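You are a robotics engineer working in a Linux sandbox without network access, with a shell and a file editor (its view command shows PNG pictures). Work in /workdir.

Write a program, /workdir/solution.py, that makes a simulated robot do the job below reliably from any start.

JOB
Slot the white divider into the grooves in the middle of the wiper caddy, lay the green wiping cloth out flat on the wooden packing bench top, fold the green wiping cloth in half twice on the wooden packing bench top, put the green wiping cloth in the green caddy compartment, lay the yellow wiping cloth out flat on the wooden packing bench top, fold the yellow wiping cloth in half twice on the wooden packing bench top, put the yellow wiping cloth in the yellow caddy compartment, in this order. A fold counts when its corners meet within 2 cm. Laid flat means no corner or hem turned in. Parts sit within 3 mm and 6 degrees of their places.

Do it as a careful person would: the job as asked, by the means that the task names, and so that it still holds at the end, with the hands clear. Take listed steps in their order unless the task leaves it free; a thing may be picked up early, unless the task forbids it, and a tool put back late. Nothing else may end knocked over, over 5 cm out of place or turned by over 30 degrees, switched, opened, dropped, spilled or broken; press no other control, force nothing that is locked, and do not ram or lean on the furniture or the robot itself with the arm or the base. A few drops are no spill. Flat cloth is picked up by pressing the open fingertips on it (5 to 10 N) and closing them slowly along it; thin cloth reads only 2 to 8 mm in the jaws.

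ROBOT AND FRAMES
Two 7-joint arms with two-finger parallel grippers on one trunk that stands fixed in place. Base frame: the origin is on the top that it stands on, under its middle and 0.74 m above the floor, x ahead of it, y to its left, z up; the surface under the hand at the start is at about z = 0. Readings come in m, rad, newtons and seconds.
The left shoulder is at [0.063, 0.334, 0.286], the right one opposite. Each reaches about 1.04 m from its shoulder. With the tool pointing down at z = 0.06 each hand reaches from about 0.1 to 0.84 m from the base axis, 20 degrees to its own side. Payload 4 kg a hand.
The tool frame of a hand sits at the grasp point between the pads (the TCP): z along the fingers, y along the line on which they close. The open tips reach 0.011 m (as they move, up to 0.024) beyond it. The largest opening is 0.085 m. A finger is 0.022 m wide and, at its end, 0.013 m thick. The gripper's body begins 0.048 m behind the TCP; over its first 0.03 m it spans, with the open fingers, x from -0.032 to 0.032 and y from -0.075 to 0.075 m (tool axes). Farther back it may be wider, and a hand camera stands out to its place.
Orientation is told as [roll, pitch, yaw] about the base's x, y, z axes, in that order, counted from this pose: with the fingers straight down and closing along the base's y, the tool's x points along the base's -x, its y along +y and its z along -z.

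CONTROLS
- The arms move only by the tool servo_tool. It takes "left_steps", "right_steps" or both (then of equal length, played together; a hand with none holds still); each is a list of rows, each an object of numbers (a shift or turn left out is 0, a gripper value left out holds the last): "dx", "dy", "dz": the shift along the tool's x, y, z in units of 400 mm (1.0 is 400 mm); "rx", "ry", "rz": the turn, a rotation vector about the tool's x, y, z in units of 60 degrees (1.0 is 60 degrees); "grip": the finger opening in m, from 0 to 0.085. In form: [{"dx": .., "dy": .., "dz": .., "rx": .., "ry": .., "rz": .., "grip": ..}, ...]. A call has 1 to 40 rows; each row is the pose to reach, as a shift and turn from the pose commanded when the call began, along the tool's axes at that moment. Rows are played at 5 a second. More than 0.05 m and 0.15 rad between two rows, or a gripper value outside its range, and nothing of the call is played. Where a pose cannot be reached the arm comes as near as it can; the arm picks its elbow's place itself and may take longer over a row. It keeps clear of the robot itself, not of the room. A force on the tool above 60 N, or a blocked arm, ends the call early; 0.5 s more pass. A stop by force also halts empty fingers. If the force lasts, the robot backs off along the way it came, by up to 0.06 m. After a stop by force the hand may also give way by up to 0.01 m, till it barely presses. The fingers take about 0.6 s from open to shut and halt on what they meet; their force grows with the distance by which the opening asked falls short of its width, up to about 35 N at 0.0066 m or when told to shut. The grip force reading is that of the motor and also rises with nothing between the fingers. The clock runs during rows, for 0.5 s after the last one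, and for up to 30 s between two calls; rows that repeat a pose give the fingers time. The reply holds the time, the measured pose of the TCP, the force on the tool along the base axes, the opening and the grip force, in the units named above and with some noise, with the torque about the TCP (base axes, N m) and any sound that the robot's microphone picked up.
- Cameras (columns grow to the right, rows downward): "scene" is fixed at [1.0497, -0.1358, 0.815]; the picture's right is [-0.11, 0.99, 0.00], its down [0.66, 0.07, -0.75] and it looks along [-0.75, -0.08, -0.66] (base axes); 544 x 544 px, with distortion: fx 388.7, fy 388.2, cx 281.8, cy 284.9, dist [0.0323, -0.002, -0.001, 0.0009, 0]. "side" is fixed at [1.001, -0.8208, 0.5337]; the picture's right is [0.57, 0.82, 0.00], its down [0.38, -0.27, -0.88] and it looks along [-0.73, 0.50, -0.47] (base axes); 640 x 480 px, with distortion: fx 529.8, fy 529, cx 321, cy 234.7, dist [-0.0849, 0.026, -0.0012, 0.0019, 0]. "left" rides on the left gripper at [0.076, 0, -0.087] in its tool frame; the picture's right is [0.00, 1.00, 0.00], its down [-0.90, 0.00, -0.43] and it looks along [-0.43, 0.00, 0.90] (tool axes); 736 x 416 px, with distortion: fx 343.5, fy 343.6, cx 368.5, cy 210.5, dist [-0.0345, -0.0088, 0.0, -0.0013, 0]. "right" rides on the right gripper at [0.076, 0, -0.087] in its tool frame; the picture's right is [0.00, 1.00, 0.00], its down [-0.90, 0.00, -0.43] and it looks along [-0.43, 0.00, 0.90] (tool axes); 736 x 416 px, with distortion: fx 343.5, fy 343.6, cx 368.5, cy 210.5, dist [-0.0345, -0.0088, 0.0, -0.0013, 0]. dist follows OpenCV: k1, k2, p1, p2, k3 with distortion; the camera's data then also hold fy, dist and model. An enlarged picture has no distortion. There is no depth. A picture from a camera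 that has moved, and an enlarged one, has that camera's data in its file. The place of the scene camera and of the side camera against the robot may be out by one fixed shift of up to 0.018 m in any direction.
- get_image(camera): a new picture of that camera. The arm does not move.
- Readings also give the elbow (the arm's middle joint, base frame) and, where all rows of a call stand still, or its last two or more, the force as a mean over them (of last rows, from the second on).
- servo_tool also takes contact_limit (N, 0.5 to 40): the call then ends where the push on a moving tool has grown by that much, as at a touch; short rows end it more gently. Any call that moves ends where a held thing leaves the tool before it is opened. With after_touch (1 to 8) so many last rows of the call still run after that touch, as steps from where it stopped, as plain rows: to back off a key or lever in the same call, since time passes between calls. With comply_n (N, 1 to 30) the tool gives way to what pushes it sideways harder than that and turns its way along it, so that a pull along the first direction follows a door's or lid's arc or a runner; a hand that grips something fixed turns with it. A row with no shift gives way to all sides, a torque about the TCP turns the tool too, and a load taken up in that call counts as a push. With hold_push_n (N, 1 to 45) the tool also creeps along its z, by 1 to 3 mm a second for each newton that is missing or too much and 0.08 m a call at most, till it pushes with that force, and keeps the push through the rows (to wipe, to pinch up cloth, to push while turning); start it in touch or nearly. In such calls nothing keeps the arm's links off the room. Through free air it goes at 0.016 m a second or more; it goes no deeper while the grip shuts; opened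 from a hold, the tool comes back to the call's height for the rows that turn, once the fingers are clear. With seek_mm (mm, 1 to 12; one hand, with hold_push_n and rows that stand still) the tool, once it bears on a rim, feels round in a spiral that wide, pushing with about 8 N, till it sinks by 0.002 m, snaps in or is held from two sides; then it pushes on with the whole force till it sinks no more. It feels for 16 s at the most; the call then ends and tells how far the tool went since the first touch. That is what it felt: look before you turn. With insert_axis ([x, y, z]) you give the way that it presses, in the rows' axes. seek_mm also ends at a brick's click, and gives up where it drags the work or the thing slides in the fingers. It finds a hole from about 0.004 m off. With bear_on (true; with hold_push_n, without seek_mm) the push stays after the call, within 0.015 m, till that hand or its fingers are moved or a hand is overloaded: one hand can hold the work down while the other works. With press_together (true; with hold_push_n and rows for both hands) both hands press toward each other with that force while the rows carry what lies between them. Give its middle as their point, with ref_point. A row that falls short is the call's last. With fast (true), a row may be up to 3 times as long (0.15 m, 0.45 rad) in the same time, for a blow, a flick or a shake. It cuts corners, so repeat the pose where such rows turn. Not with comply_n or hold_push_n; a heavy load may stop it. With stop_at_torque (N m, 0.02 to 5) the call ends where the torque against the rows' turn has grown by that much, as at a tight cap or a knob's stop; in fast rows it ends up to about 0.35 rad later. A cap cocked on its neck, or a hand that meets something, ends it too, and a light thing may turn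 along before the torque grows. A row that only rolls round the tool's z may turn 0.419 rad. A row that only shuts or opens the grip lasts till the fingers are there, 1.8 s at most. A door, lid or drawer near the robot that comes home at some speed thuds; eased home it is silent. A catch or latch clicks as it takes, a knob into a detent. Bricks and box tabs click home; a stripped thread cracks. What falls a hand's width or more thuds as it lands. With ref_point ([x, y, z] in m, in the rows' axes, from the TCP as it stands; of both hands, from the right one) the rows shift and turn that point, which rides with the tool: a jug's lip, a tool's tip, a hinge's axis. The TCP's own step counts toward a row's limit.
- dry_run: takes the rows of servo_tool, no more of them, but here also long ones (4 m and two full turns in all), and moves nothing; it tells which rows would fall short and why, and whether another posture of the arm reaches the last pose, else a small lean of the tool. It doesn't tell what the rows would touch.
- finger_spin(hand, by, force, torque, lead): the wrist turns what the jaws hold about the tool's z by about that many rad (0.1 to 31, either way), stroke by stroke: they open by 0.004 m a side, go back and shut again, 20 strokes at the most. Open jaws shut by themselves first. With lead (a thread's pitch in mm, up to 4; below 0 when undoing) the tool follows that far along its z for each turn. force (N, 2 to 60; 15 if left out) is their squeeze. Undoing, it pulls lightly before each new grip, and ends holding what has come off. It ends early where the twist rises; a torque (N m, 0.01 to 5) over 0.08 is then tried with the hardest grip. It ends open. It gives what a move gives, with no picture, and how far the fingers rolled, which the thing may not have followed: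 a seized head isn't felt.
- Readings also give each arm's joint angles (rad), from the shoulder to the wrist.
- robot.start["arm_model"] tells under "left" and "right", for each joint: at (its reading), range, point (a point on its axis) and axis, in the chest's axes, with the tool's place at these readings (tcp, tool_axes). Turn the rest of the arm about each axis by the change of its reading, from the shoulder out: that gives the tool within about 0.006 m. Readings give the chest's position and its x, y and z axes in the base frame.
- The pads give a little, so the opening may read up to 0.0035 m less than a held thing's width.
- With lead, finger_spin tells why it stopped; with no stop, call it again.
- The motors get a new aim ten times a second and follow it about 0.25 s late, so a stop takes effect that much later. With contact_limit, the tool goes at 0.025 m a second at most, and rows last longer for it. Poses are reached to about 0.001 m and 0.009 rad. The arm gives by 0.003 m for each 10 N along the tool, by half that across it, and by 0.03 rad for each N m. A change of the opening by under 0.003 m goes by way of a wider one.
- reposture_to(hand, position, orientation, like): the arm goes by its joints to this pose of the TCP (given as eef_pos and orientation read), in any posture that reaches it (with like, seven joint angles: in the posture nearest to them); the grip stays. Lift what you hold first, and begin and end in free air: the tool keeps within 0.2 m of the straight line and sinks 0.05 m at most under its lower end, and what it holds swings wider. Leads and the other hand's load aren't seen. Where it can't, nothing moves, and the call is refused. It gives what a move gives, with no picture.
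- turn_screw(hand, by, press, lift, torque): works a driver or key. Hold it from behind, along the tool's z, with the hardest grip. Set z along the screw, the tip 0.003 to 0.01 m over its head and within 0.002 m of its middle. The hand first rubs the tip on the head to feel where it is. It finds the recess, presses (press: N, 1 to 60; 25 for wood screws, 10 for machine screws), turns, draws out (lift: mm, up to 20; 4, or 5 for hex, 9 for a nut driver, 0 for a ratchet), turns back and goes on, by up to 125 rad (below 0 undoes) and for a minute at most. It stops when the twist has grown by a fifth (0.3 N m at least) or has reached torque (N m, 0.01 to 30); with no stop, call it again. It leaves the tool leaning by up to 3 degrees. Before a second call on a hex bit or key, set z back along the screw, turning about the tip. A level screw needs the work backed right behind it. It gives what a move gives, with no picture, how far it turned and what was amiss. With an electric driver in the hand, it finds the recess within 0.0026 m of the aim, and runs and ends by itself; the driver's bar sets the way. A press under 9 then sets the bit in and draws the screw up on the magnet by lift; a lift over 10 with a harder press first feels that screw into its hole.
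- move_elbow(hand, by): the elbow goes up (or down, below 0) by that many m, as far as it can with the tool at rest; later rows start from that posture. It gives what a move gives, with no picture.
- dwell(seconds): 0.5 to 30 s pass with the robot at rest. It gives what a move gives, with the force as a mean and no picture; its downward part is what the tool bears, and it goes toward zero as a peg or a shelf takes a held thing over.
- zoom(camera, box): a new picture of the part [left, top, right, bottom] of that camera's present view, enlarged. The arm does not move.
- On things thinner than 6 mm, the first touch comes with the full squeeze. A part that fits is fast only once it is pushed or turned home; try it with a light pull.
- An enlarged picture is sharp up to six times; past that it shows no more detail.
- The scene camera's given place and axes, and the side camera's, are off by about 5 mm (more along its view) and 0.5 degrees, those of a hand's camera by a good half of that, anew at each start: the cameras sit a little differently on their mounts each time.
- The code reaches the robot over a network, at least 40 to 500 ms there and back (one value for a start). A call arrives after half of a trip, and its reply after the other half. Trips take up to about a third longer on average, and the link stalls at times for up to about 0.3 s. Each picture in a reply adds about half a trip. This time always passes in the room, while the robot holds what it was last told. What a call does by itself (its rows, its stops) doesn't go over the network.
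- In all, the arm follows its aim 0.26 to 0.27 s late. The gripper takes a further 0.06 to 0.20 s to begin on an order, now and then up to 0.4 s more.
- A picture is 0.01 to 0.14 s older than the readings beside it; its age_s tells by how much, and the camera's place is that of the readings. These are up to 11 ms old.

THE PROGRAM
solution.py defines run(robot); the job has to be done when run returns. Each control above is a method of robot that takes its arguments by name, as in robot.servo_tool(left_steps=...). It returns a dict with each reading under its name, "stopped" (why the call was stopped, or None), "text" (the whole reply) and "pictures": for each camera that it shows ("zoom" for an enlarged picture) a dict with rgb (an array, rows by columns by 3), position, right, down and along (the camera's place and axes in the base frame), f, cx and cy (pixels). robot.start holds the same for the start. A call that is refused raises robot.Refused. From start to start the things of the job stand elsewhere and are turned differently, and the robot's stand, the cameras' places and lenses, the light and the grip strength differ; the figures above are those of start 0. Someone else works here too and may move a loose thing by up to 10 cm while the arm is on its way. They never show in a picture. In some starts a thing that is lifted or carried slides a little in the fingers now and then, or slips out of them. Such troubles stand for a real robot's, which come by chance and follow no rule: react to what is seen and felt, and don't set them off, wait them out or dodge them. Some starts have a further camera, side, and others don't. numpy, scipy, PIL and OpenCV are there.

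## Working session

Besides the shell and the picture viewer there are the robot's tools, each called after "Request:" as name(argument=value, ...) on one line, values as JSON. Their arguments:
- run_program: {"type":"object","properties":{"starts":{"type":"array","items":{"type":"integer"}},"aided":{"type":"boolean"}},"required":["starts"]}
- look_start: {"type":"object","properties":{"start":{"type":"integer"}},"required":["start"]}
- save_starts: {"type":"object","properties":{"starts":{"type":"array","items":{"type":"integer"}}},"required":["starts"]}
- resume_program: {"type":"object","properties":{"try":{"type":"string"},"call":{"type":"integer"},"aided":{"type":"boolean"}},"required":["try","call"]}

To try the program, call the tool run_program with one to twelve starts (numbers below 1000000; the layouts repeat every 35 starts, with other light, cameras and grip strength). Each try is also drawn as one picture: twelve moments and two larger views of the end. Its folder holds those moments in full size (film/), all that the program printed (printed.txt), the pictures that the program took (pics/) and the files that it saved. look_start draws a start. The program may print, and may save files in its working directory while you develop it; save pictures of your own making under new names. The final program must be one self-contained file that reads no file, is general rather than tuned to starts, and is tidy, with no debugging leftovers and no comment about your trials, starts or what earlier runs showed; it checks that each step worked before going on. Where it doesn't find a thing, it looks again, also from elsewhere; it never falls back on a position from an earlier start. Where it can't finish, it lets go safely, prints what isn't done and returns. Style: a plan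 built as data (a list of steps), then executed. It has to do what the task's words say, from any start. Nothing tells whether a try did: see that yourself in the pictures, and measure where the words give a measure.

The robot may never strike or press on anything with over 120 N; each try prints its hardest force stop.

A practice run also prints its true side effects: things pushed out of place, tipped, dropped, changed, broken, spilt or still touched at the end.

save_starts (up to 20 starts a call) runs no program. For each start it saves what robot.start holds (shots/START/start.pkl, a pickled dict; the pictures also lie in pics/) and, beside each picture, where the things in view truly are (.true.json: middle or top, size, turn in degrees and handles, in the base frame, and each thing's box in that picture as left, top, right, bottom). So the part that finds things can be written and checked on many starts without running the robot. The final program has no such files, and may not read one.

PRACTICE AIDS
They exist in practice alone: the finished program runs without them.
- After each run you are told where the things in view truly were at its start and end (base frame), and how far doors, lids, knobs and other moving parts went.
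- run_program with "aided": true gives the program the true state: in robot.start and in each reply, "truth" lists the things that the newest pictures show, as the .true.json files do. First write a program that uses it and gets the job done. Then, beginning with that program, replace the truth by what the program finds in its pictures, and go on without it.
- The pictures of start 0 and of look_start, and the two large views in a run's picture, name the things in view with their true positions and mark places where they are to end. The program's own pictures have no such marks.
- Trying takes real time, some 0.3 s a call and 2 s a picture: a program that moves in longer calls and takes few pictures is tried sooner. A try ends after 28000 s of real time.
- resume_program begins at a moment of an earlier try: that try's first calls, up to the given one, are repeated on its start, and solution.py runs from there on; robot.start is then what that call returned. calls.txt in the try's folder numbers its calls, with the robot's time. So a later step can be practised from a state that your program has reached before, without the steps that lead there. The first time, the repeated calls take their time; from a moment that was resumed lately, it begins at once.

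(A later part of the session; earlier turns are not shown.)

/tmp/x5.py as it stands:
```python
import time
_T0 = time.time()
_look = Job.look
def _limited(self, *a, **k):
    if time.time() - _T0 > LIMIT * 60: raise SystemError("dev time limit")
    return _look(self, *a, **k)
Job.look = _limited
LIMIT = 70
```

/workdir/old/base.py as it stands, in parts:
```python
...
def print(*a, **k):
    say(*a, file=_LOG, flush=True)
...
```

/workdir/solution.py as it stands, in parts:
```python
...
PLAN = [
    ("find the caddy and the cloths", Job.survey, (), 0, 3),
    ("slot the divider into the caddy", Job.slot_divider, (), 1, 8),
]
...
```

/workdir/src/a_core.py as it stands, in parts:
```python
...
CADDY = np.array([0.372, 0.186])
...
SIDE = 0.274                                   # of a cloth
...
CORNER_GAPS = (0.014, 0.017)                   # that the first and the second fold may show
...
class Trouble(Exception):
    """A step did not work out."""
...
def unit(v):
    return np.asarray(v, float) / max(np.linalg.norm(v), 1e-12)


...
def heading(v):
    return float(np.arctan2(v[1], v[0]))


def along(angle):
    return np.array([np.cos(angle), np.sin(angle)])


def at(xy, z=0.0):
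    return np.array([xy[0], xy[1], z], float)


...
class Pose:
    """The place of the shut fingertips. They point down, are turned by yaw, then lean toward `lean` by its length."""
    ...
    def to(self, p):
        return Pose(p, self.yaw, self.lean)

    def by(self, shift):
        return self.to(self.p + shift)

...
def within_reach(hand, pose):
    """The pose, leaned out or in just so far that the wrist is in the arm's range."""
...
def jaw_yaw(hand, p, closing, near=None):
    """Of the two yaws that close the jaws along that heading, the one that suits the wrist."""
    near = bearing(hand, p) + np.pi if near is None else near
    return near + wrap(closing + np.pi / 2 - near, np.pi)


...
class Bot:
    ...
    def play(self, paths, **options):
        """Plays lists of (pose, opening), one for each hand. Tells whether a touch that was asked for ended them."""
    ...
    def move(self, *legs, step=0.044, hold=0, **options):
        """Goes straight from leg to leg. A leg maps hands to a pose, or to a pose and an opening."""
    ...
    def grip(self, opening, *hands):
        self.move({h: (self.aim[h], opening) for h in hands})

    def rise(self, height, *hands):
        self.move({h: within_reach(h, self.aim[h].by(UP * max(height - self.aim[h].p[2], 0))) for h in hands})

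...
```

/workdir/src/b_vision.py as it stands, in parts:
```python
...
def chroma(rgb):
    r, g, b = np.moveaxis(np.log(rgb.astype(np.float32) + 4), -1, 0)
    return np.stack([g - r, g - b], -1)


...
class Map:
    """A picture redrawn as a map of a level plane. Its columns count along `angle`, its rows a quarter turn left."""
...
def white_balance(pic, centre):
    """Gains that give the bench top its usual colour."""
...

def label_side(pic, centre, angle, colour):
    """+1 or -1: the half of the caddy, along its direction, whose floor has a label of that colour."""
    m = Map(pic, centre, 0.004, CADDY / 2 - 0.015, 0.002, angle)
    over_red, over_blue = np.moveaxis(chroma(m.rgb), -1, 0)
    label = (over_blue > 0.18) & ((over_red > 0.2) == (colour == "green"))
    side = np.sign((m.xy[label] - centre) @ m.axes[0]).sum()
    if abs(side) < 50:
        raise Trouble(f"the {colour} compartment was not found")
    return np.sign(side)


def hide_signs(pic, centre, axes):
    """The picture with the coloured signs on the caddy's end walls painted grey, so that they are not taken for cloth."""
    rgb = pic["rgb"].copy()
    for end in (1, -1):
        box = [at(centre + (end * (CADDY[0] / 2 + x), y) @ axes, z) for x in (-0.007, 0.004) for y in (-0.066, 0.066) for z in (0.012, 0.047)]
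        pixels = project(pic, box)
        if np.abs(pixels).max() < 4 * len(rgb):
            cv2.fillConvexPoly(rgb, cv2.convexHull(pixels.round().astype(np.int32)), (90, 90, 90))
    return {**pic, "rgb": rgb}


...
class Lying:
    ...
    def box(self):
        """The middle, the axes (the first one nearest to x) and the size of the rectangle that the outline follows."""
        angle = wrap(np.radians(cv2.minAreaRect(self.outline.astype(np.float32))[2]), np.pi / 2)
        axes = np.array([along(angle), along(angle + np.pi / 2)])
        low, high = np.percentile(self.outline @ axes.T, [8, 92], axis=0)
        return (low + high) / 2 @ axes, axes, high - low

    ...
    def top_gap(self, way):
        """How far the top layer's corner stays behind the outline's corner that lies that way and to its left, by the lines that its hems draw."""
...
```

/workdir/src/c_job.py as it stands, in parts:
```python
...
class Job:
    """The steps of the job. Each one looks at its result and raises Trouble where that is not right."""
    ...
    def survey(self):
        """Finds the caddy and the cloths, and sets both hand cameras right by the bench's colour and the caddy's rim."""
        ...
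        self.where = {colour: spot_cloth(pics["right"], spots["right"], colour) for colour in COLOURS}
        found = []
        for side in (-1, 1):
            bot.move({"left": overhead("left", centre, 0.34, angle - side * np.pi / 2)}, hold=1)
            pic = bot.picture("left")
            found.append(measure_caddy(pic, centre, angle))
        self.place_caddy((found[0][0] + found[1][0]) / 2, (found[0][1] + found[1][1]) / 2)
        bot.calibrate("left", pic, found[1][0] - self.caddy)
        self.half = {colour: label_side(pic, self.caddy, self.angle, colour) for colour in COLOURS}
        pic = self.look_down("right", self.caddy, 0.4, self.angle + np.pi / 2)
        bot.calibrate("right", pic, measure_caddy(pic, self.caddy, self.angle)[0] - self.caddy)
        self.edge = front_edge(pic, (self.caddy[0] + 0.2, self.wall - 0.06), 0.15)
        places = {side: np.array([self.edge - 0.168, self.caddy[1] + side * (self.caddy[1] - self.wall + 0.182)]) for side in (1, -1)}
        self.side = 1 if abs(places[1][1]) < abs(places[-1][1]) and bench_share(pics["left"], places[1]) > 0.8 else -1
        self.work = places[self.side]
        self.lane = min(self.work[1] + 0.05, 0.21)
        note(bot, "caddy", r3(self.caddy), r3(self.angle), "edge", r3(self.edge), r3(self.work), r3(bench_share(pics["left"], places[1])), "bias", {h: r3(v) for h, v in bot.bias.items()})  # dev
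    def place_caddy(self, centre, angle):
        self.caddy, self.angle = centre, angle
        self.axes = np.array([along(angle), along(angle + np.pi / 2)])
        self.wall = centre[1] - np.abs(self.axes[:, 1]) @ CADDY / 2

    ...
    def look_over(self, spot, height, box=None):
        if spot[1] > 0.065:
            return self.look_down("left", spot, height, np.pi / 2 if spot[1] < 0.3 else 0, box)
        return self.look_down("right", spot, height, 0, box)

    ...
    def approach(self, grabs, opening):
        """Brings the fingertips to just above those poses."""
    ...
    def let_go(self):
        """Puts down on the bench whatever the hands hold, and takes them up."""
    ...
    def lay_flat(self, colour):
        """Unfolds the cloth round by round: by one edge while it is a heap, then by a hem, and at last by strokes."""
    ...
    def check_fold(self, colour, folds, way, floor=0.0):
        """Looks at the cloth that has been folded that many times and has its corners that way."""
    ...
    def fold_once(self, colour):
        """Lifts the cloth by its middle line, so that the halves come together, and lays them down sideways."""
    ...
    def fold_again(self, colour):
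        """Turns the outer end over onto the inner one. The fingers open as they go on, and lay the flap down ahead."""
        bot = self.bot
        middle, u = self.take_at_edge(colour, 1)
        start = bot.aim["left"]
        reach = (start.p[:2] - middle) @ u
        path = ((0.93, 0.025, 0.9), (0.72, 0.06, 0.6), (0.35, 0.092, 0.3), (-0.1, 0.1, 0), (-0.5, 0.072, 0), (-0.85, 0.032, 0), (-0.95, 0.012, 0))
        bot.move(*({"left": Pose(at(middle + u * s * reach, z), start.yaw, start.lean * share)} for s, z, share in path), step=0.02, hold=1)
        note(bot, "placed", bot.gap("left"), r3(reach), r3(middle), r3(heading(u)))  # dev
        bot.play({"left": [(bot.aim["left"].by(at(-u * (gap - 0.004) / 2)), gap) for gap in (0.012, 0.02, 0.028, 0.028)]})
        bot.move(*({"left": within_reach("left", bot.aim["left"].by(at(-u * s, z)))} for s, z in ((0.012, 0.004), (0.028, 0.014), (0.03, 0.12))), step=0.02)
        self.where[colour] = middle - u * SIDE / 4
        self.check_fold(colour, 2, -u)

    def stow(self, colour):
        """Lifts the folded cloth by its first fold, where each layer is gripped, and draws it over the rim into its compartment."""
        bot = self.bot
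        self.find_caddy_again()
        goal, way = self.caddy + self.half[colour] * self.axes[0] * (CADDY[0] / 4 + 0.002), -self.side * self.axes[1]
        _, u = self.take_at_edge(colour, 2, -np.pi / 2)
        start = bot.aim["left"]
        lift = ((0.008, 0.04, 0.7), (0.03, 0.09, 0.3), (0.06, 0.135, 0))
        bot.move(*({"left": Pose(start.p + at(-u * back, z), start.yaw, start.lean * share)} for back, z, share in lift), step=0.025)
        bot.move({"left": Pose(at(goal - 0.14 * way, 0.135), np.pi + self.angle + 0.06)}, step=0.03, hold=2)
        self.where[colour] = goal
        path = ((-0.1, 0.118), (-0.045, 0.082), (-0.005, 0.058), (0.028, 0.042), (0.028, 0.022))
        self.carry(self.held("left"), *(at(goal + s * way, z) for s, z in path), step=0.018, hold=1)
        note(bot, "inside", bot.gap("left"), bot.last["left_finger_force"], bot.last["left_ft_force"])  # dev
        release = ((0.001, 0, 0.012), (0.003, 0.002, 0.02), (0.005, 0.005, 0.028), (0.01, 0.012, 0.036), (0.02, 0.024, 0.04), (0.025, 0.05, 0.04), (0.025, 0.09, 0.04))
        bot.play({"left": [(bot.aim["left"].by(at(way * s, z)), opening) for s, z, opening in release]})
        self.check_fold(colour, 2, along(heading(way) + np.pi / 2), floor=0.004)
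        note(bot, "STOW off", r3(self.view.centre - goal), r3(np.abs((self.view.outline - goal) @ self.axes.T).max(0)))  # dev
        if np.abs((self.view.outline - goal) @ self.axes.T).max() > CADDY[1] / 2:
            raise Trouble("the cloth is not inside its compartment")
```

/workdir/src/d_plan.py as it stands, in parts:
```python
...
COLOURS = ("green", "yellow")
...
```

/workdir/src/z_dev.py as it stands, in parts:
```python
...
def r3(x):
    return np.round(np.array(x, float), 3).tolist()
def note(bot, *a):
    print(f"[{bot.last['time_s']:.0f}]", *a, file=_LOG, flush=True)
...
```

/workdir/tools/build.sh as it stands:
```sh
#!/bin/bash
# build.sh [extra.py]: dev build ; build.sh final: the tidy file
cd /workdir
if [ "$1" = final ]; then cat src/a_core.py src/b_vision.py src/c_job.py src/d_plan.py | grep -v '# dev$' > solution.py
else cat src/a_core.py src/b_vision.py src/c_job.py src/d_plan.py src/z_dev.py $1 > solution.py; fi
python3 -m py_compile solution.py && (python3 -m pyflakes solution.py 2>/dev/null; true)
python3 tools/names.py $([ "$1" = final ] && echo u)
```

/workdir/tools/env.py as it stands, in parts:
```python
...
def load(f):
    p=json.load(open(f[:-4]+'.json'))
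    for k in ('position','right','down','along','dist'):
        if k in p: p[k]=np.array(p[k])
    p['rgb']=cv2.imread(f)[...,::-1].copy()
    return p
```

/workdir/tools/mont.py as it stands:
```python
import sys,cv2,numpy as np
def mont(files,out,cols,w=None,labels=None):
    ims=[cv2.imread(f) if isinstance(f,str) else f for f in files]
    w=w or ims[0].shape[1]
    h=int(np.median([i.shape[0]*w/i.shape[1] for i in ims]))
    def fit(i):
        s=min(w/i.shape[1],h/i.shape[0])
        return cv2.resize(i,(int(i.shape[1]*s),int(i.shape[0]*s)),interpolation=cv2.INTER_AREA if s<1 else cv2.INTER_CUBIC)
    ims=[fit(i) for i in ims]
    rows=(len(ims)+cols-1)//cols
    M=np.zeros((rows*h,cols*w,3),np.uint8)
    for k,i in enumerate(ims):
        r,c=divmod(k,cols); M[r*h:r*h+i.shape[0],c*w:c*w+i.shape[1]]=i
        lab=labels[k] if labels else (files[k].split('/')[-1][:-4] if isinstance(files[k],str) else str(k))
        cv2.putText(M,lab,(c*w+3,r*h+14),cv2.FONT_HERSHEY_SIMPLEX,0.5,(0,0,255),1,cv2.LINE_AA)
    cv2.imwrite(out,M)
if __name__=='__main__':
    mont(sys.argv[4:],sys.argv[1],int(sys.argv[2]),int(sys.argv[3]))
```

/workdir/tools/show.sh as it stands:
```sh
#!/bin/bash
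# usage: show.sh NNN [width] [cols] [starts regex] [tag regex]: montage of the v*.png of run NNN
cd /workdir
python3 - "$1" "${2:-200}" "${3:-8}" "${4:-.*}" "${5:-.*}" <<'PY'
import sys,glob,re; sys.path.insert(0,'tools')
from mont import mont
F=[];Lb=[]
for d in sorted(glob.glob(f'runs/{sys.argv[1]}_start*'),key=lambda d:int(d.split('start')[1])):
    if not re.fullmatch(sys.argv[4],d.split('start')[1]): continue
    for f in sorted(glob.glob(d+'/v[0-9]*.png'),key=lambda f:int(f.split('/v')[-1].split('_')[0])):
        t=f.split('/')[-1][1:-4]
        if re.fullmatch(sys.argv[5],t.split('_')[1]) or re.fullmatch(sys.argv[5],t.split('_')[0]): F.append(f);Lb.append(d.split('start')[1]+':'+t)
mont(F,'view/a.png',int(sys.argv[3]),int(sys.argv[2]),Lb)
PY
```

View /workdir/view/a.png

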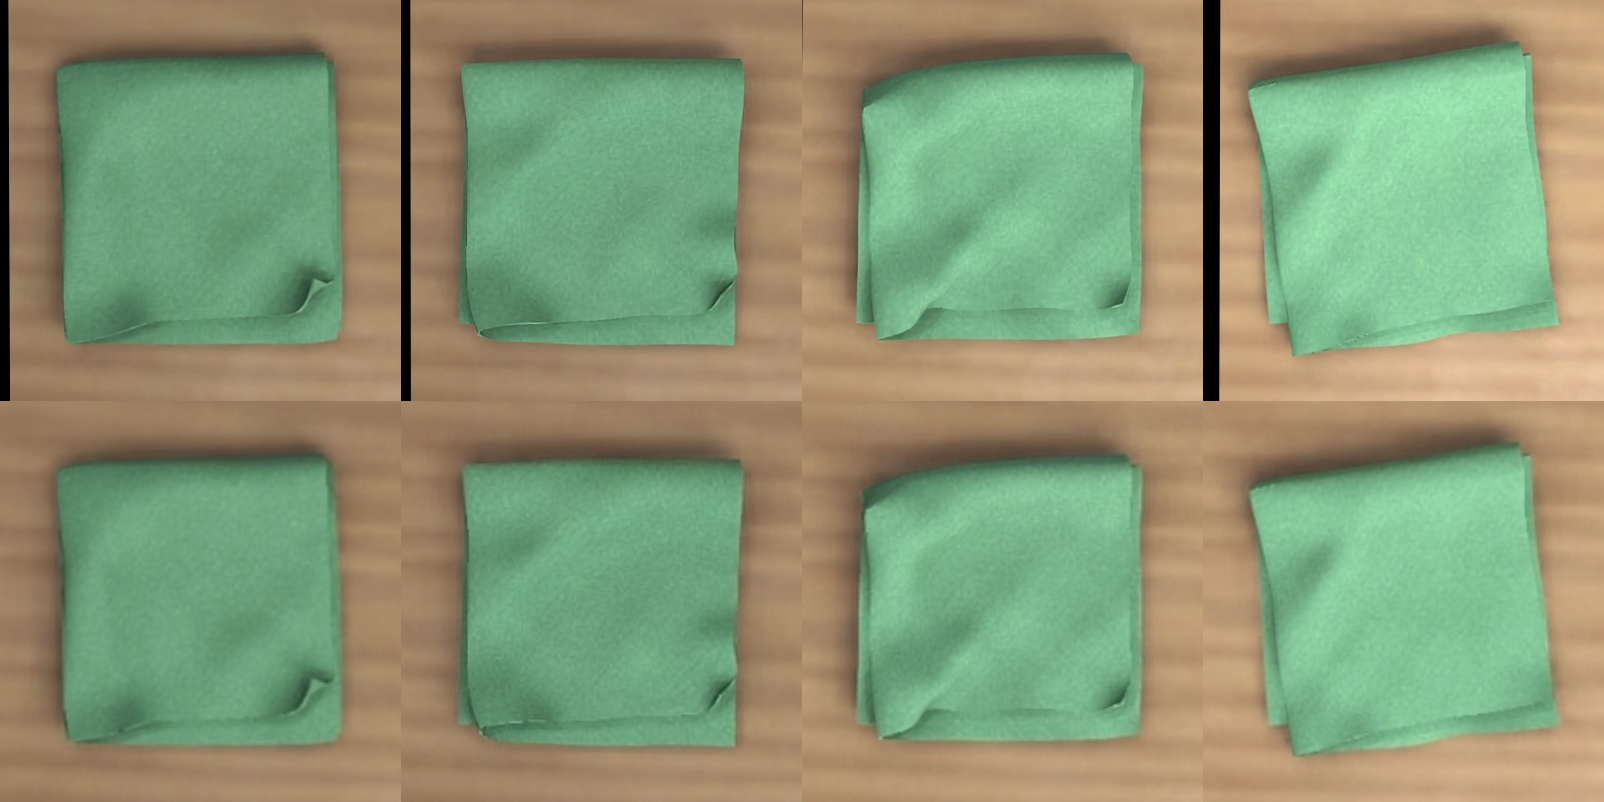

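```bash
cd /workdir; cat > /tmp/y3.py <<'E'
def stroke(self, way, path):
    bot = self.bot
    centre, axes, size = self.view.box()
    out = axes * np.sign(axes @ along(heading(way) + np.pi / 4))[:, None]
    corner, u = centre + size / 2 @ out, unit(out.sum(0) + way)
    pose = Pose(at(corner - 0.06 * u, 0.002), jaw_yaw("left", corner, heading(u) + np.pi / 2))
    self.approach({"left": pose}, 0.004)
    bot.move(*({"left": pose.to(at(corner - back * u, z))} for back, z in path), step=0.008, hold=2)
    note(bot, "stroked", r3(bot.aim["left"].p), bot.last["left_ft_force"])
    bot.rise(0.1, "left")
def go(robot, paths, land=-0.97):
    import traceback
    try:
        job = Job(robot); bot = job.bot; bot.shut.add("left")
        job.place_caddy(np.array([0.344, -0.086]), 0.0); job.edge, job.side, job.cloth_side = 0.567, 1, 0.2745
        middle, u = np.array([0.451, 0.209]), along(0)
        start = bot.aim["left"]; reach = (start.p[:2] - middle) @ u
        path = ((0.93, 0.025, 0.9), (0.72, 0.06, 0.6), (0.35, 0.092, 0.3), (-0.1, 0.1, 0), (-0.5, 0.072, 0), (-0.85, 0.032, 0), (land, 0.012, 0))
        bot.move(*({"left": Pose(at(middle + u * s * reach, z), start.yaw, start.lean * share)} for s, z, share in path), step=0.02, hold=1)
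        bot.play({"left": [(bot.aim["left"].by(at(-u * (gap - 0.004) / 2)), gap) for gap in (0.012, 0.02, 0.028, 0.028)]})
        bot.move(*({"left": within_reach("left", bot.aim["left"].by(at(-u * s, z)))} for s, z in ((0.012, 0.004), (0.028, 0.014), (0.03, 0.12))), step=0.02)
        job.where["green"] = middle - u * SIDE / 4
        bot.gains["left"] = white_balance(job.look_over(job.where["green"], 0.36), job.where["green"])
        for p in (None, *paths):
            if p: stroke(job, -u, p)
            try: job.check_fold("green", 2, -u)
            except Trouble as t: note(bot, "REJECT", t)
    except Exception:
        print(traceback.format_exc()[-900:])
    print("".join(l for l in open("log.txt") if "look" not in l))
E
cat /tmp/y3.py > /tmp/y4.py; echo 'def run(robot): go(robot, [((0.028, 0.008), (0.022, 0.004), (0.01, 0.003))] * 2)' >> /tmp/y4.py; tools/build.sh /tmp/y4.py
```

```text
undefined set() set()
```

Request:
resume_program(try="115_start300", call=115, aided=false)

```text
start 300: the program ran to its end; ended at 352 s after 35 calls; force stops 1, the hardest at 75 N; side effects: none; picture: runs/119_start300/film.png
truly, at the start (base frame, m): white divider middle [0.348, 0.13, 0.018], turned -144.0 degrees; green wiping cloth middle [0.452, -0.626, 0.019]; wooden packing bench top top [0.17, -0.225, 0.0], turned -90.0 degrees; green caddy compartment top [0.44, -0.085, 0.004], turned 90.0 degrees; yellow wiping cloth middle [0.12, -0.629, 0.023]; yellow caddy compartment top [0.25, -0.085, 0.004], turned 90.0 degrees; wiper caddy middle [0.345, -0.085, 0.02], turned 90.0 degrees
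truly, at the end (base frame, m): white divider middle [0.344, -0.087, 0.022], turned 90.0 degrees; green wiping cloth middle [0.415, 0.246, 0.006]; wooden packing bench top top [0.17, -0.225, 0.0], turned -90.0 degrees; green caddy compartment top [0.439, -0.087, 0.004], turned 90.0 degrees; yellow wiping cloth middle [0.12, -0.629, 0.023]; yellow caddy compartment top [0.249, -0.087, 0.004], turned 90.0 degrees
[316] FOLD 2 extra [0.005, 0.116] overhang 0.113 gap 0.0 top 0.0 misfit [0.025, 0.03] relief 0.55
[316] REJECT the cloth does not lie smooth
[323] stroked [0.309, 0.164, 0.003] [1.4, 1.0, 0.7]
[333] FOLD 2 extra [0.009, 0.12] overhang 0.121 gap 0.0 top 0.0 misfit [0.025, 0.031] relief 0.382
[333] REJECT the cloth does not lie smooth
[341] stroked [0.302, 0.163, 0.002] [0.8, 0.4, 0.0]
[351] FOLD 2 extra [0.01, 0.122] overhang 0.124 gap 0.0 top 0.004 misfit [0.027, 0.035] relief 0.38
[351] REJECT the cloth does not lie smooth
```

```bash
cd /workdir; cp old/final_1205.py solution.py; ls runs | tail -1; tools/show.sh 119 400 3 '.*' fine
```

```text
119_start300
```

View /workdir/view/a.png

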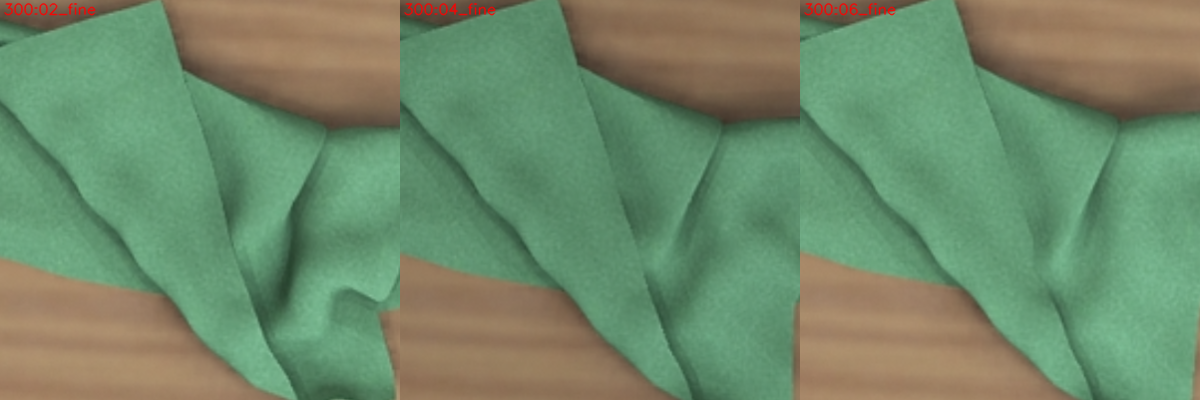

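```bash
cd /workdir; cp -r src old/src_1221; cat > /tmp/e5.py <<'E'
def sub(f,a,b):
    s=open(f).read(); assert s.count(a)==1,(a,s.count(a)); open(f,'w').write(s.replace(a,b))
C='src/c_job.py'
sub(C,"""        self.check_fold(colour, 2, -u)

""","""        try:
            self.check_fold(colour, 2, -u)
        except Trouble:
            if np.abs(self.view.box()[2] - SIDE / 2).max() > 0.012 or self.view.top_gap(-u) < CORNER_GAPS[1]:
                raise
            self.stroke_corner(-u)
            self.check_fold(colour, 2, -u)

    def stroke_corner(self, way):
        \"\"\"Strokes the top layer of the folded cloth out to the corner that lies that way and to its left.\"\"\"
        centre, axes, size = self.view.box()
        out = axes * np.sign(axes @ along(heading(way) + np.pi / 4))[:, None]
        corner, u = centre + size / 2 @ out, unit(out.sum(0) + way)
        start = Pose(at(corner - 0.06 * u, 0.002), jaw_yaw("left", corner, heading(u) + np.pi / 2))
        self.approach({"left": start}, 0.004)
        path = ((0.028, 0.008), (0.022, 0.004), (0.01, 0.003))
        self.bot.move(*({"left": start.to(at(corner - back * u, z))} for back, z in path), step=0.008, hold=2)
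        note(self.bot, "stroked", r3(self.bot.aim["left"].p), self.bot.last["left_ft_force"])  # dev
        self.bot.rise(0.1, "left")

""")
E
python3 /tmp/e5.py
sed 's/^LIMIT = .*/LIMIT = 22/' /tmp/x5.py > /tmp/y5.py; cat >> /tmp/y5.py <<'E'
def run(robot):
    import traceback
    try:
        job = Job(robot); bot = job.bot
        bot.grip(0.06, "left"); bot.move({"left": bot.aim["left"].by((0.03, 0, 0.03))}); bot.rise(0.2, "left")
        job.survey(); job.where["green"] = job.work
        for _ in range(3):
            try:
                job.lay_flat("green"); job.fold_once("green"); job.fold_again("green"); break
            except Trouble as t:
                note(bot, "FAILED", t); job.let_go()
        for _ in range(2):
            job.stroke_corner(-along(0))
            try: job.check_fold("green", 2, -along(0))
            except Trouble as t: note(bot, "REJECT", t)
        job.stow("green")
    except Exception:
        print(traceback.format_exc()[-300:])
    print("".join(l for l in open("log.txt") if any(k in l for k in ("FOLD", "FAILED", "REJECT", "stroked", "FLAT", "STOW", "scooped", "!"))))
E
tools/build.sh /tmp/y5.py
```

```text
undefined set() set()
```

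Request:
resume_program(try="115_start300", call=115, aided=false)

```text
start 300: the program ran to its end; ended at 319 s after 11 calls; force stops 0; side effects: none; picture: runs/120_start300/film.png
truly, at the start (base frame, m): white divider middle [0.348, 0.13, 0.018], turned -144.0 degrees; green wiping cloth middle [0.452, -0.626, 0.019]; wooden packing bench top top [0.17, -0.225, 0.0], turned -90.0 degrees; green caddy compartment top [0.44, -0.085, 0.004], turned 90.0 degrees; yellow wiping cloth middle [0.12, -0.629, 0.023]; yellow caddy compartment top [0.25, -0.085, 0.004], turned 90.0 degrees; wiper caddy middle [0.345, -0.085, 0.02], turned 90.0 degrees
truly, at the end (base frame, m): white divider middle [0.344, -0.087, 0.022], turned 90.0 degrees; green wiping cloth middle [0.49, 0.202, -0.006]; wooden packing bench top top [0.17, -0.225, 0.0], turned -90.0 degrees; green caddy compartment top [0.439, -0.087, 0.004], turned 90.0 degrees; yellow wiping cloth middle [0.12, -0.629, 0.023]; yellow caddy compartment top [0.249, -0.087, 0.004], turned 90.0 degrees; wiper caddy middle [0.344, -0.087, 0.02], turned 90.0 degrees; white crossbar middle [0.402, -0.059, -0.199], turned 93.0 degrees; white crossbar middle [0.402, -0.007, -0.199], turned 86.0 degrees; white crossbar middle [0.402, -0.111, -0.199], turned 90.0 degrees; white crossbar middle [0.402, 0.045, -0.199], turned 90.0 degrees
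de(pic, self.caddy, self.angle, colour) for colour in COLOURS}
                         ~~~~~~~~~~^^^^^^^^^^^^^^^^^^^^^^^^^^^^^^^^^^^^^
  File "solution.py", line 451, in label_side
    raise Trouble(f"the {colour} compartment was not found")
<run_path>.Trouble: the yellow compartment was not found
```

```bash
cd /workdir; cp old/final_1205.py solution.py; ls runs | tail -1; tools/show.sh 120 400 4 '.*' fine
```

```text
120_start300
numpy/_core/fromnumeric.py:3860: RuntimeWarning: Mean of empty slice.
  return _methods._mean(a, axis=axis, dtype=dtype,
numpy/_core/_methods.py:144: RuntimeWarning: invalid value encountered in scalar divide
  ret = ret.dtype.type(ret / rcount)
Traceback (most recent call last):
  File "<stdin>", line 9, in <module>
  File "/workdir/tools/mont.py", line 5, in mont
    h=int(np.median([i.shape[0]*w/i.shape[1] for i in ims]))
ValueError: cannot convert float NaN to integer
```

View /workdir/view/a.png

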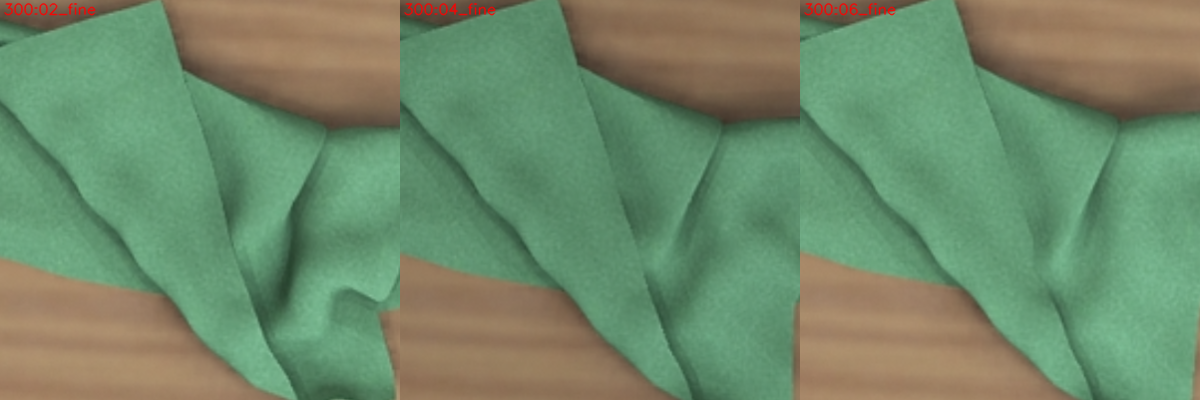

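```bash
cd /workdir; ls runs/120_start300/pics | tail; python3 - <<'E'
import glob,sys; sys.path.insert(0,'tools')
from mont import mont
F=sorted(glob.glob('runs/120_start300/pics/*.png')+glob.glob('runs/120_start300/pics/*.jpg'))[-4:]
mont(F,'view/a.png',2,700,[f.split('/')[-1] for f in F])
E
```

```text
148_zoom.json
148_zoom.png
153_left.json
153_left.png
154_right.json
154_right.png
157_left.json
157_left.png
160_left.json
160_left.png
```

View /workdir/view/a.png

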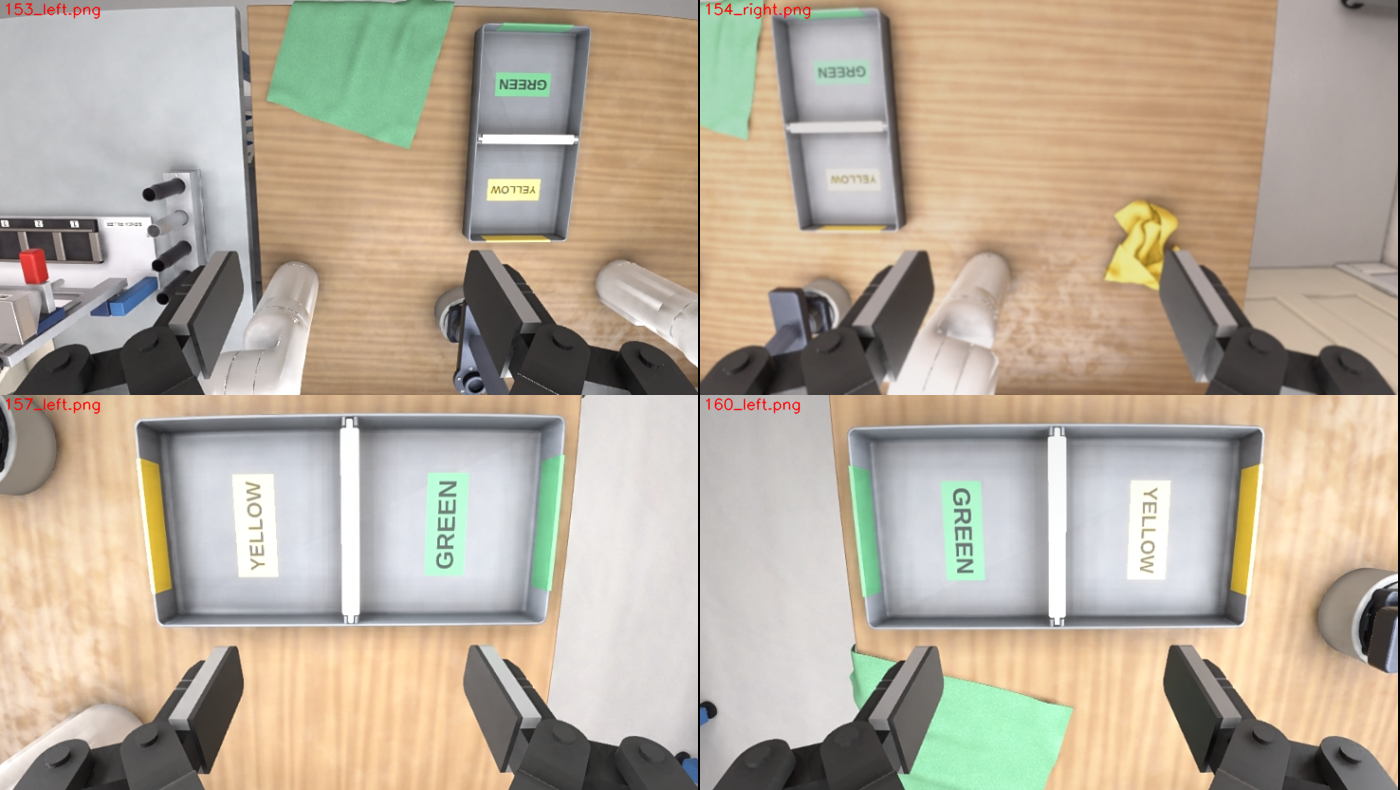

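```bash
cd /workdir; cat > /tmp/e6.py <<'E'
def sub(f,a,b):
    s=open(f).read(); assert s.count(a)==1,(a,s.count(a)); open(f,'w').write(s.replace(a,b))
B,C='src/b_vision.py','src/c_job.py'
s=open(B).read(); i,j=s.index("def label_side("),s.index("def hide_signs(")
open(B,'w').write(s[:i]+'''def compartments(pic, centre, angle):
    """For each colour +1 or -1: its half of the caddy along that direction, by the floor's labels and the end walls' signs."""
    m = Map(pic, centre, 0.03, (CADDY[0] / 2, 0.06), 0.002, angle)
    over_red, over_blue = np.moveaxis(chroma(m.rgb), -1, 0)
    side = np.sign((m.xy - centre) @ m.axes[0]) * m.seen
    votes = side[(over_red > 0.15) & (over_blue > 0.05)].sum() - side[(over_red < 0.15) & (over_blue > 0.18)].sum()
    if abs(votes) < 50:
        raise Trouble("the compartments could not be told apart")
    return {"green": np.sign(votes), "yellow": -np.sign(votes)}


'''+s[j:])
sub(C,"self.half = {colour: label_side(pic, self.caddy, self.angle, colour) for colour in COLOURS}","self.half = compartments(pic, self.caddy, self.angle)")
E
python3 /tmp/e6.py; tools/build.sh final; cat > /tmp/t10.py <<'E'
import sys,glob,json,numpy as np,cv2
sys.path.insert(0,'.'); import solution as S
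n=0
for f in sorted(glob.glob('runs/*/pics/*_left.json')):
    j=json.load(open(f)); pic={k:(np.array(v) if isinstance(v,list) else v) for k,v in j.items()}
    if 'position' not in pic: print(j.keys()); break
    p=pic['position']
    cy=0.315 if p[1]>0.2 else -0.085
    if abs(p[2]-0.34)>0.02 or np.hypot(p[0]-0.345,p[1]-cy)>0.012: continue
    im=cv2.imread(f[:-5]+'.png')
    if im is None: continue
    pic['rgb']=im[...,::-1]; c=np.array([0.345,cy])
    pic['rgb']=(pic['rgb']*S.white_balance(pic,c)).astype(np.uint8)
    m=S.Map(pic,c,0.03,(S.CADDY[0]/2,0.06),0.002,0); r,b=np.moveaxis(S.chroma(m.rgb),-1,0); side=np.sign(m.xy[...,0]-c[0])
    print(f.split('/')[1],f[-13:-5],int(side[(r>0.15)&(b>0.05)].sum()),int(side[(r<0.15)&(b>0.18)].sum()),S.compartments(pic,c,0)['green'])
    n+=1
    if n>40: break
E
timeout 25 python3 /tmp/t10.py
```

```text
undefined set() set()
unused {None, '__init__', '_'} set()
118_start423 062_left 1339 -1293 1.0
118_start423 066_left 1387 -1249 1.0
118_start423 098_left 1342 -1305 1.0
120_start300 157_left 1251 -484 1.0
120_start300 160_left 1328 -429 1.0
```

```bash
cd /workdir; cp solution.py old/final_1223.py; sed -i 's/^LIMIT = .*/LIMIT = 21/' /tmp/y5.py; tools/build.sh /tmp/y5.py
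```

```text
undefined set() set()
```

Request:
resume_program(try="115_start300", call=115, aided=false)

```text
start 300: the program ran to its end; ended at 771 s after 176 calls; force stops 1, the hardest at 60 N; side effects: wc green on the floor; picture: runs/121_start300/film.png
truly, at the start (base frame, m): white divider middle [0.348, 0.13, 0.018], turned -144.0 degrees; green wiping cloth middle [0.452, -0.626, 0.019]; wooden packing bench top top [0.17, -0.225, 0.0], turned -90.0 degrees; green caddy compartment top [0.44, -0.085, 0.004], turned 90.0 degrees; yellow wiping cloth middle [0.12, -0.629, 0.023]; yellow caddy compartment top [0.25, -0.085, 0.004], turned 90.0 degrees; wiper caddy middle [0.345, -0.085, 0.02], turned 90.0 degrees
truly, at the end (base frame, m): white divider middle [0.344, -0.087, 0.022], turned 90.0 degrees; green wiping cloth middle [0.566, -0.393, -0.731]; wooden packing bench top top [0.17, -0.225, 0.0], turned -90.0 degrees; green caddy compartment top [0.439, -0.087, 0.004], turned 90.0 degrees; yellow wiping cloth middle [0.12, -0.629, 0.023]; yellow caddy compartment top [0.249, -0.087, 0.004], turned 90.0 degrees; loose chain link middle [0.305, -0.4, -0.193], turned 85.0 degrees; loose chain link middle [0.403, -0.4, -0.193], turned 94.0 degrees; wiper caddy middle [0.344, -0.087, 0.02], turned 90.0 degrees; white crossbar middle [0.402, -0.215, -0.199], turned 93.0 degrees; white crossbar middle [0.402, -0.163, -0.199], turned 86.0 degrees
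0.33, 0.52, 0.48, 2.31, -0.68, 0.62, -0.14] stopped in row 3 (right hand): the held thing left the tool; the commanded pose is now the measured one
[658]   !left p=[0.41, -0.233, 0.288] miss=0.017 0.09 f=[0.3, -0.3, 0.8] gap=0.0019 q=[1.04, 0.86, 0.13, 0.53, -0.1, 1.65, -2.44] stopped in row 17 (right hand): the held thing left the tool; the commanded pose is now the measured one
[658]   !right p=[0.39, -0.482, 0.292] miss=0.015 0.08 f=[-0.6, -0.2, -0.3] gap=0.0001 q=[-0.45, 0.14, -0.02, 1.67, 0.0, 1.33, 1.95] stopped in row 17 (right hand): the held thing left the tool; the commanded pose is now the measured one
[667]   !left p=[0.577, -0.352, 0.399] miss=0.033 0.08 f=[-23.4, 13.9, -2.6] gap=0.0019 q=[0.95, 0.8, 0.12, 0.62, -0.14, 0.91, -2.31] None
[668]   !right p=[0.506, -0.389, 0.322] miss=0.012 0.09 f=[22.3, -14.7, 2.6] gap=0.0495 q=[-0.14, 0.36, 0.02, 1.29, -0.04, 1.53, 0.7] None
[669]   !right p=[0.5, -0.384, 0.316] miss=0.005 0.07 f=[0.7, 0.5, -0.5] gap=0.0495 q=[-0.14, 0.36, 0.02, 1.31, -0.04, 1.52, 0.72] stopped in row 1 (left hand): the arm was blocked (hand on the other arm); the commanded pose is now the measured one
[670]   !left p=[0.567, -0.343, 0.405] miss=0.020 0.03 f=[-3.6, 2.4, -10.7] gap=0.0019 q=[0.96, 0.75, 0.12, 0.68, -0.13, 0.9, -2.3] None
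[672]   !left p=[0.582, -0.355, 0.396] miss=0.024 0.06 f=[-21.5, 10.4, -6.4] gap=0.0019 q=[0.95, 0.81, 0.12, 0.61, -0.14, 0.9, -2.28] None
[675]   !left p=[0.569, -0.389, 0.244] miss=0.383 0.65 f=[-3.6, 4.6, -7.1] gap=0.0019 q=[0.96, 1.0, 0.1, 0.6, -0.19, 0.86, -2.3] stopped in row 12 (left hand): the force on the tool passed its limit at 60 N (the readings are from after the stop); the commanded pose is now the measured one
[676]   !right p=[0.5, -0.393, 0.275] miss=0.042 0.19 f=[1.2, -4.7, 6.6] gap=0.0495 q=[-0.22, 0.5, 0.03, 1.25, -0.13, 1.6, 0.75] None
[678]   !left p=[0.571, -0.395, 0.295] miss=0.125 0.15 f=[-1.3, 1.2, 9.6] gap=0.0019 q=[0.96, 0.96, 0.11, 0.59, -0.19, 0.84, -2.3] stopped in row 4 (left hand): the arm was blocked (hand on the other arm); the commanded pose is now the measured one
[680]   !left p=[0.571, -0.394, 0.262] miss=0.033 0.03 f=[-0.2, 1.6, -1.4] gap=0.05 q=[0.96, 0.98, 0.11, 0.63, -0.19, 0.81, -2.29] None
[705] FAILED the green cloth was not found
[730] FAILED the green cloth was not found
[756] FAILED the green cloth was not found
[771]   !left p=[0.331, -0.475, 0.094] miss=0.084 0.39 f=[-0.4, -0.6, -0.2] gap=0.0047 q=[1.21, 1.35, -0.4, 0.18, 0.41, 1.24, 1.37] None
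```

```bash
cd /workdir; cp old/final_1223.py solution.py; ls runs | tail -1; tools/show.sh 121 400 4 '.*' fine
```

```text
121_start300
numpy/_core/fromnumeric.py:3860: RuntimeWarning: Mean of empty slice.
  return _methods._mean(a, axis=axis, dtype=dtype,
numpy/_core/_methods.py:144: RuntimeWarning: invalid value encountered in scalar divide
  ret = ret.dtype.type(ret / rcount)
Traceback (most recent call last):
  File "<stdin>", line 9, in <module>
  File "/workdir/tools/mont.py", line 5, in mont
    h=int(np.median([i.shape[0]*w/i.shape[1] for i in ims]))
ValueError: cannot convert float NaN to integer
```

View /workdir/view/a.png

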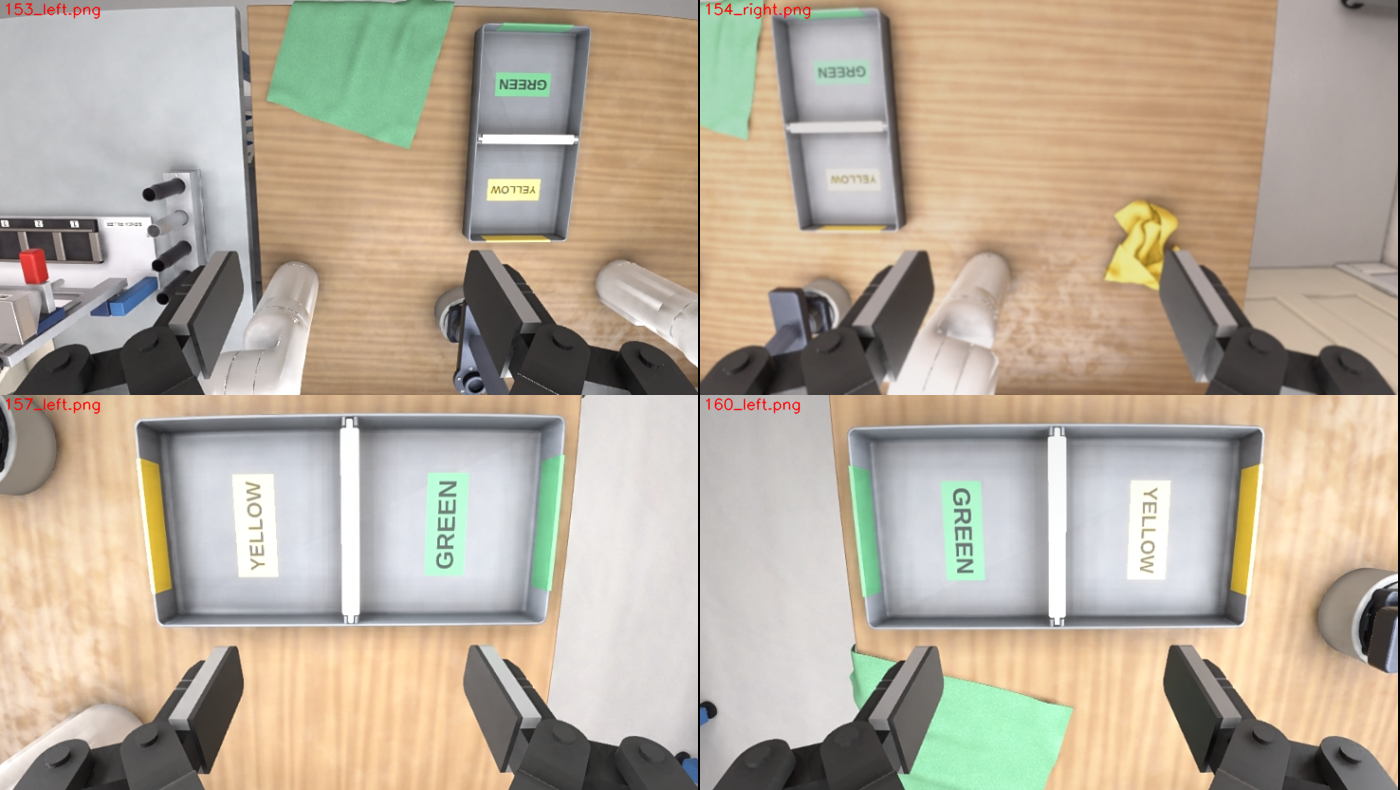

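```bash
cd /workdir; grep -m2 "caddy" runs/121_start300/log.txt; echo real tries:; grep -h "caddy.*edge" runs/11[35]_start*/log.txt | sed 's/.*edge [0-9.]* \(\[[^]]*\]\) \([0-9.]*\).*/\1 \2/' | tr '\n' ';'
cp old/src_1221/c_job.py src/c_job.py; sed -i 's/self.half = {colour: label_side(pic, self.caddy, self.angle, colour) for colour in COLOURS}/self.half = compartments(pic, self.caddy, self.angle)/' src/c_job.py
tools/build.sh final; cp solution.py old/final_1243.py; diff old/final_0751.py solution.py
cat > /tmp/y6.py <<'E'
import time
_T0 = time.time(); _ld = Job.look_down
def _lim(self, *a, **k):
    if time.time() - _T0 > 240: raise SystemError("dev time limit")
    return _ld(self, *a, **k)
Job.look_down = _lim
del PLAN[2:]
_r3 = run
def run(robot):
    _r3(robot); print("".join(l for l in open("log.txt") if "settle" not in l))
E
tools/build.sh /tmp/y6.py
```

```text
[325] caddy [0.343, -0.087] 0.007 edge 0.567 [0.399, -0.364] 0.469 bias {'left': [0.001, 0.0, 0.0], 'right': [-0.001, -0.001, -0.0]}
real tries:
[0.402, 0.19] 0.975;[0.398, 0.191] 0.967;[0.402, 0.192] 0.969;[0.4, 0.19] 0.97;[0.403, 0.191] 0.97;[0.403, 0.19] 0.97;[0.401, 0.04] 0.97;[0.399, 0.038] 0.97;[0.398, 0.191] 0.974;[0.4, 0.19] 0.964;[0.4, 0.191] 0.966;[0.399, 0.19] 0.967;[0.401, 0.19] 0.967;[0.4, 0.19] 0.967;[0.4, 0.19] 0.967;[0.4, 0.19] 0.967;[0.4, 0.19] 0.973;[0.402, 0.04] 0.95;[0.399, 0.191] 0.999;[0.398, 0.19] 0.97;[0.395, 0.19] 0.97;[0.402, 0.19] 0.97;[0.399, 0.191] 0.97;[0.399, 0.191] 0.968;[0.402, 0.19] 0.967;[0.402, 0.19] 0.969;[0.401, 0.191] 0.97;[0.397, 0.19] 0.967;[0.398, 0.192] 0.968;[0.4, 0.04] 0.946;[0.398, 0.039] 0.956;undefined set() set()
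unused {None, '__init__', '_'} set()
34c34
< PATIENCE = 1800                                # seconds after which no further round is begun
---
> PATIENCE = 5000                                # seconds after which a step that fails is not tried again
441,443c441,443
< def label_side(pic, centre, angle, colour):
<     """+1 or -1: the half of the caddy, along its direction, whose floor has a label of that colour."""
<     m = Map(pic, centre, 0.004, CADDY / 2 - 0.015, 0.002, angle)
---
> def compartments(pic, centre, angle):
>     """For each colour +1 or -1: its half of the caddy along that direction, by the floor's labels and the end walls' signs."""
>     m = Map(pic, centre, 0.03, (CADDY[0] / 2, 0.06), 0.002, angle)
445,449c445,449
<     label = (over_blue > 0.18) & ((over_red > 0.2) == (colour == "green"))
<     side = np.sign((m.xy[label] - centre) @ m.axes[0]).sum()
<     if abs(side) < 50:
<         raise Trouble(f"the {colour} compartment was not found")
<     return np.sign(side)
---
>     side = np.sign((m.xy - centre) @ m.axes[0]) * m.seen
>     votes = side[(over_red > 0.15) & (over_blue > 0.05)].sum() - side[(over_red < 0.15) & (over_blue > 0.18)].sum()
>     if abs(votes) < 50:
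>         raise Trouble("the compartments could not be told apart")
>     return {"green": np.sign(votes), "yellow": -np.sign(votes)}
692c692
<         self.half = {colour: label_side(pic, self.caddy, self.angle, colour) for colour in COLOURS}
---
>         self.half = compartments(pic, self.caddy, self.angle)
797c797,798
<         bot.move({"left": (grab.by(0.11 * UP), 0.045)})
---
>         opening = 0.045 if self.is_clear(grab, 0.045) else 0.026
>         bot.move({"left": (grab.by(0.11 * UP), opening)})
806c807
<             bot.grip(0.045, "left")
---
>             bot.grip(opening, "left")
809a811,817
>     def put_divider_back(self, grab):
>         """Carries the divider high over the rim, as it may hang askew, and stands it where it was taken."""
>         bot = self.bot
>         bot.rise(0.14, "left")
>         bot.move({"left": grab.by(0.128 * UP)}, {"left": grab.by(0.045 * UP)}, step=0.03)
>         bot.move({"left": grab.by(-0.004 * UP)}, contact_limit=12)
> 
817,819c825
<                 bot.rise(0.085, "left")
<                 bot.move({"left": grab.by(0.075 * UP)}, {"left": grab.by(0.03 * UP)}, step=0.03)
<                 bot.move({"left": grab.by(-0.004 * UP)}, contact_limit=12)
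---
>                 self.put_divider_back(grab)
1025,1026d1030
<             if self.bot.last["time_s"] > PATIENCE:
<                 raise Trouble("it has taken too long")
1264,1267c1268,1271
<         (f"lay the {_colour} cloth out flat", Job.lay_flat, (_colour,), 0, 1),
<         (f"fold the {_colour} cloth in half", Job.fold_once, (_colour,), 1, 5),
<         (f"fold the {_colour} cloth in half again", Job.fold_again, (_colour,), 2, 5),
<         (f"put the {_colour} cloth in its compartment", Job.stow, (_colour,), 3, 4),
---
>         (f"lay the {_colour} cloth out flat", Job.lay_flat, (_colour,), 0, 3),
>         (f"fold the {_colour} cloth in half", Job.fold_once, (_colour,), 1, 12),
>         (f"fold the {_colour} cloth in half again", Job.fold_again, (_colour,), 2, 12),
>         (f"put the {_colour} cloth in its compartment", Job.stow, (_colour,), 3, 8),
1282c1286
<             if failures[index] > allowed:
---
>             if failures[index] > allowed or job.bot.last["time_s"] > PATIENCE:
undefined set() set()
```

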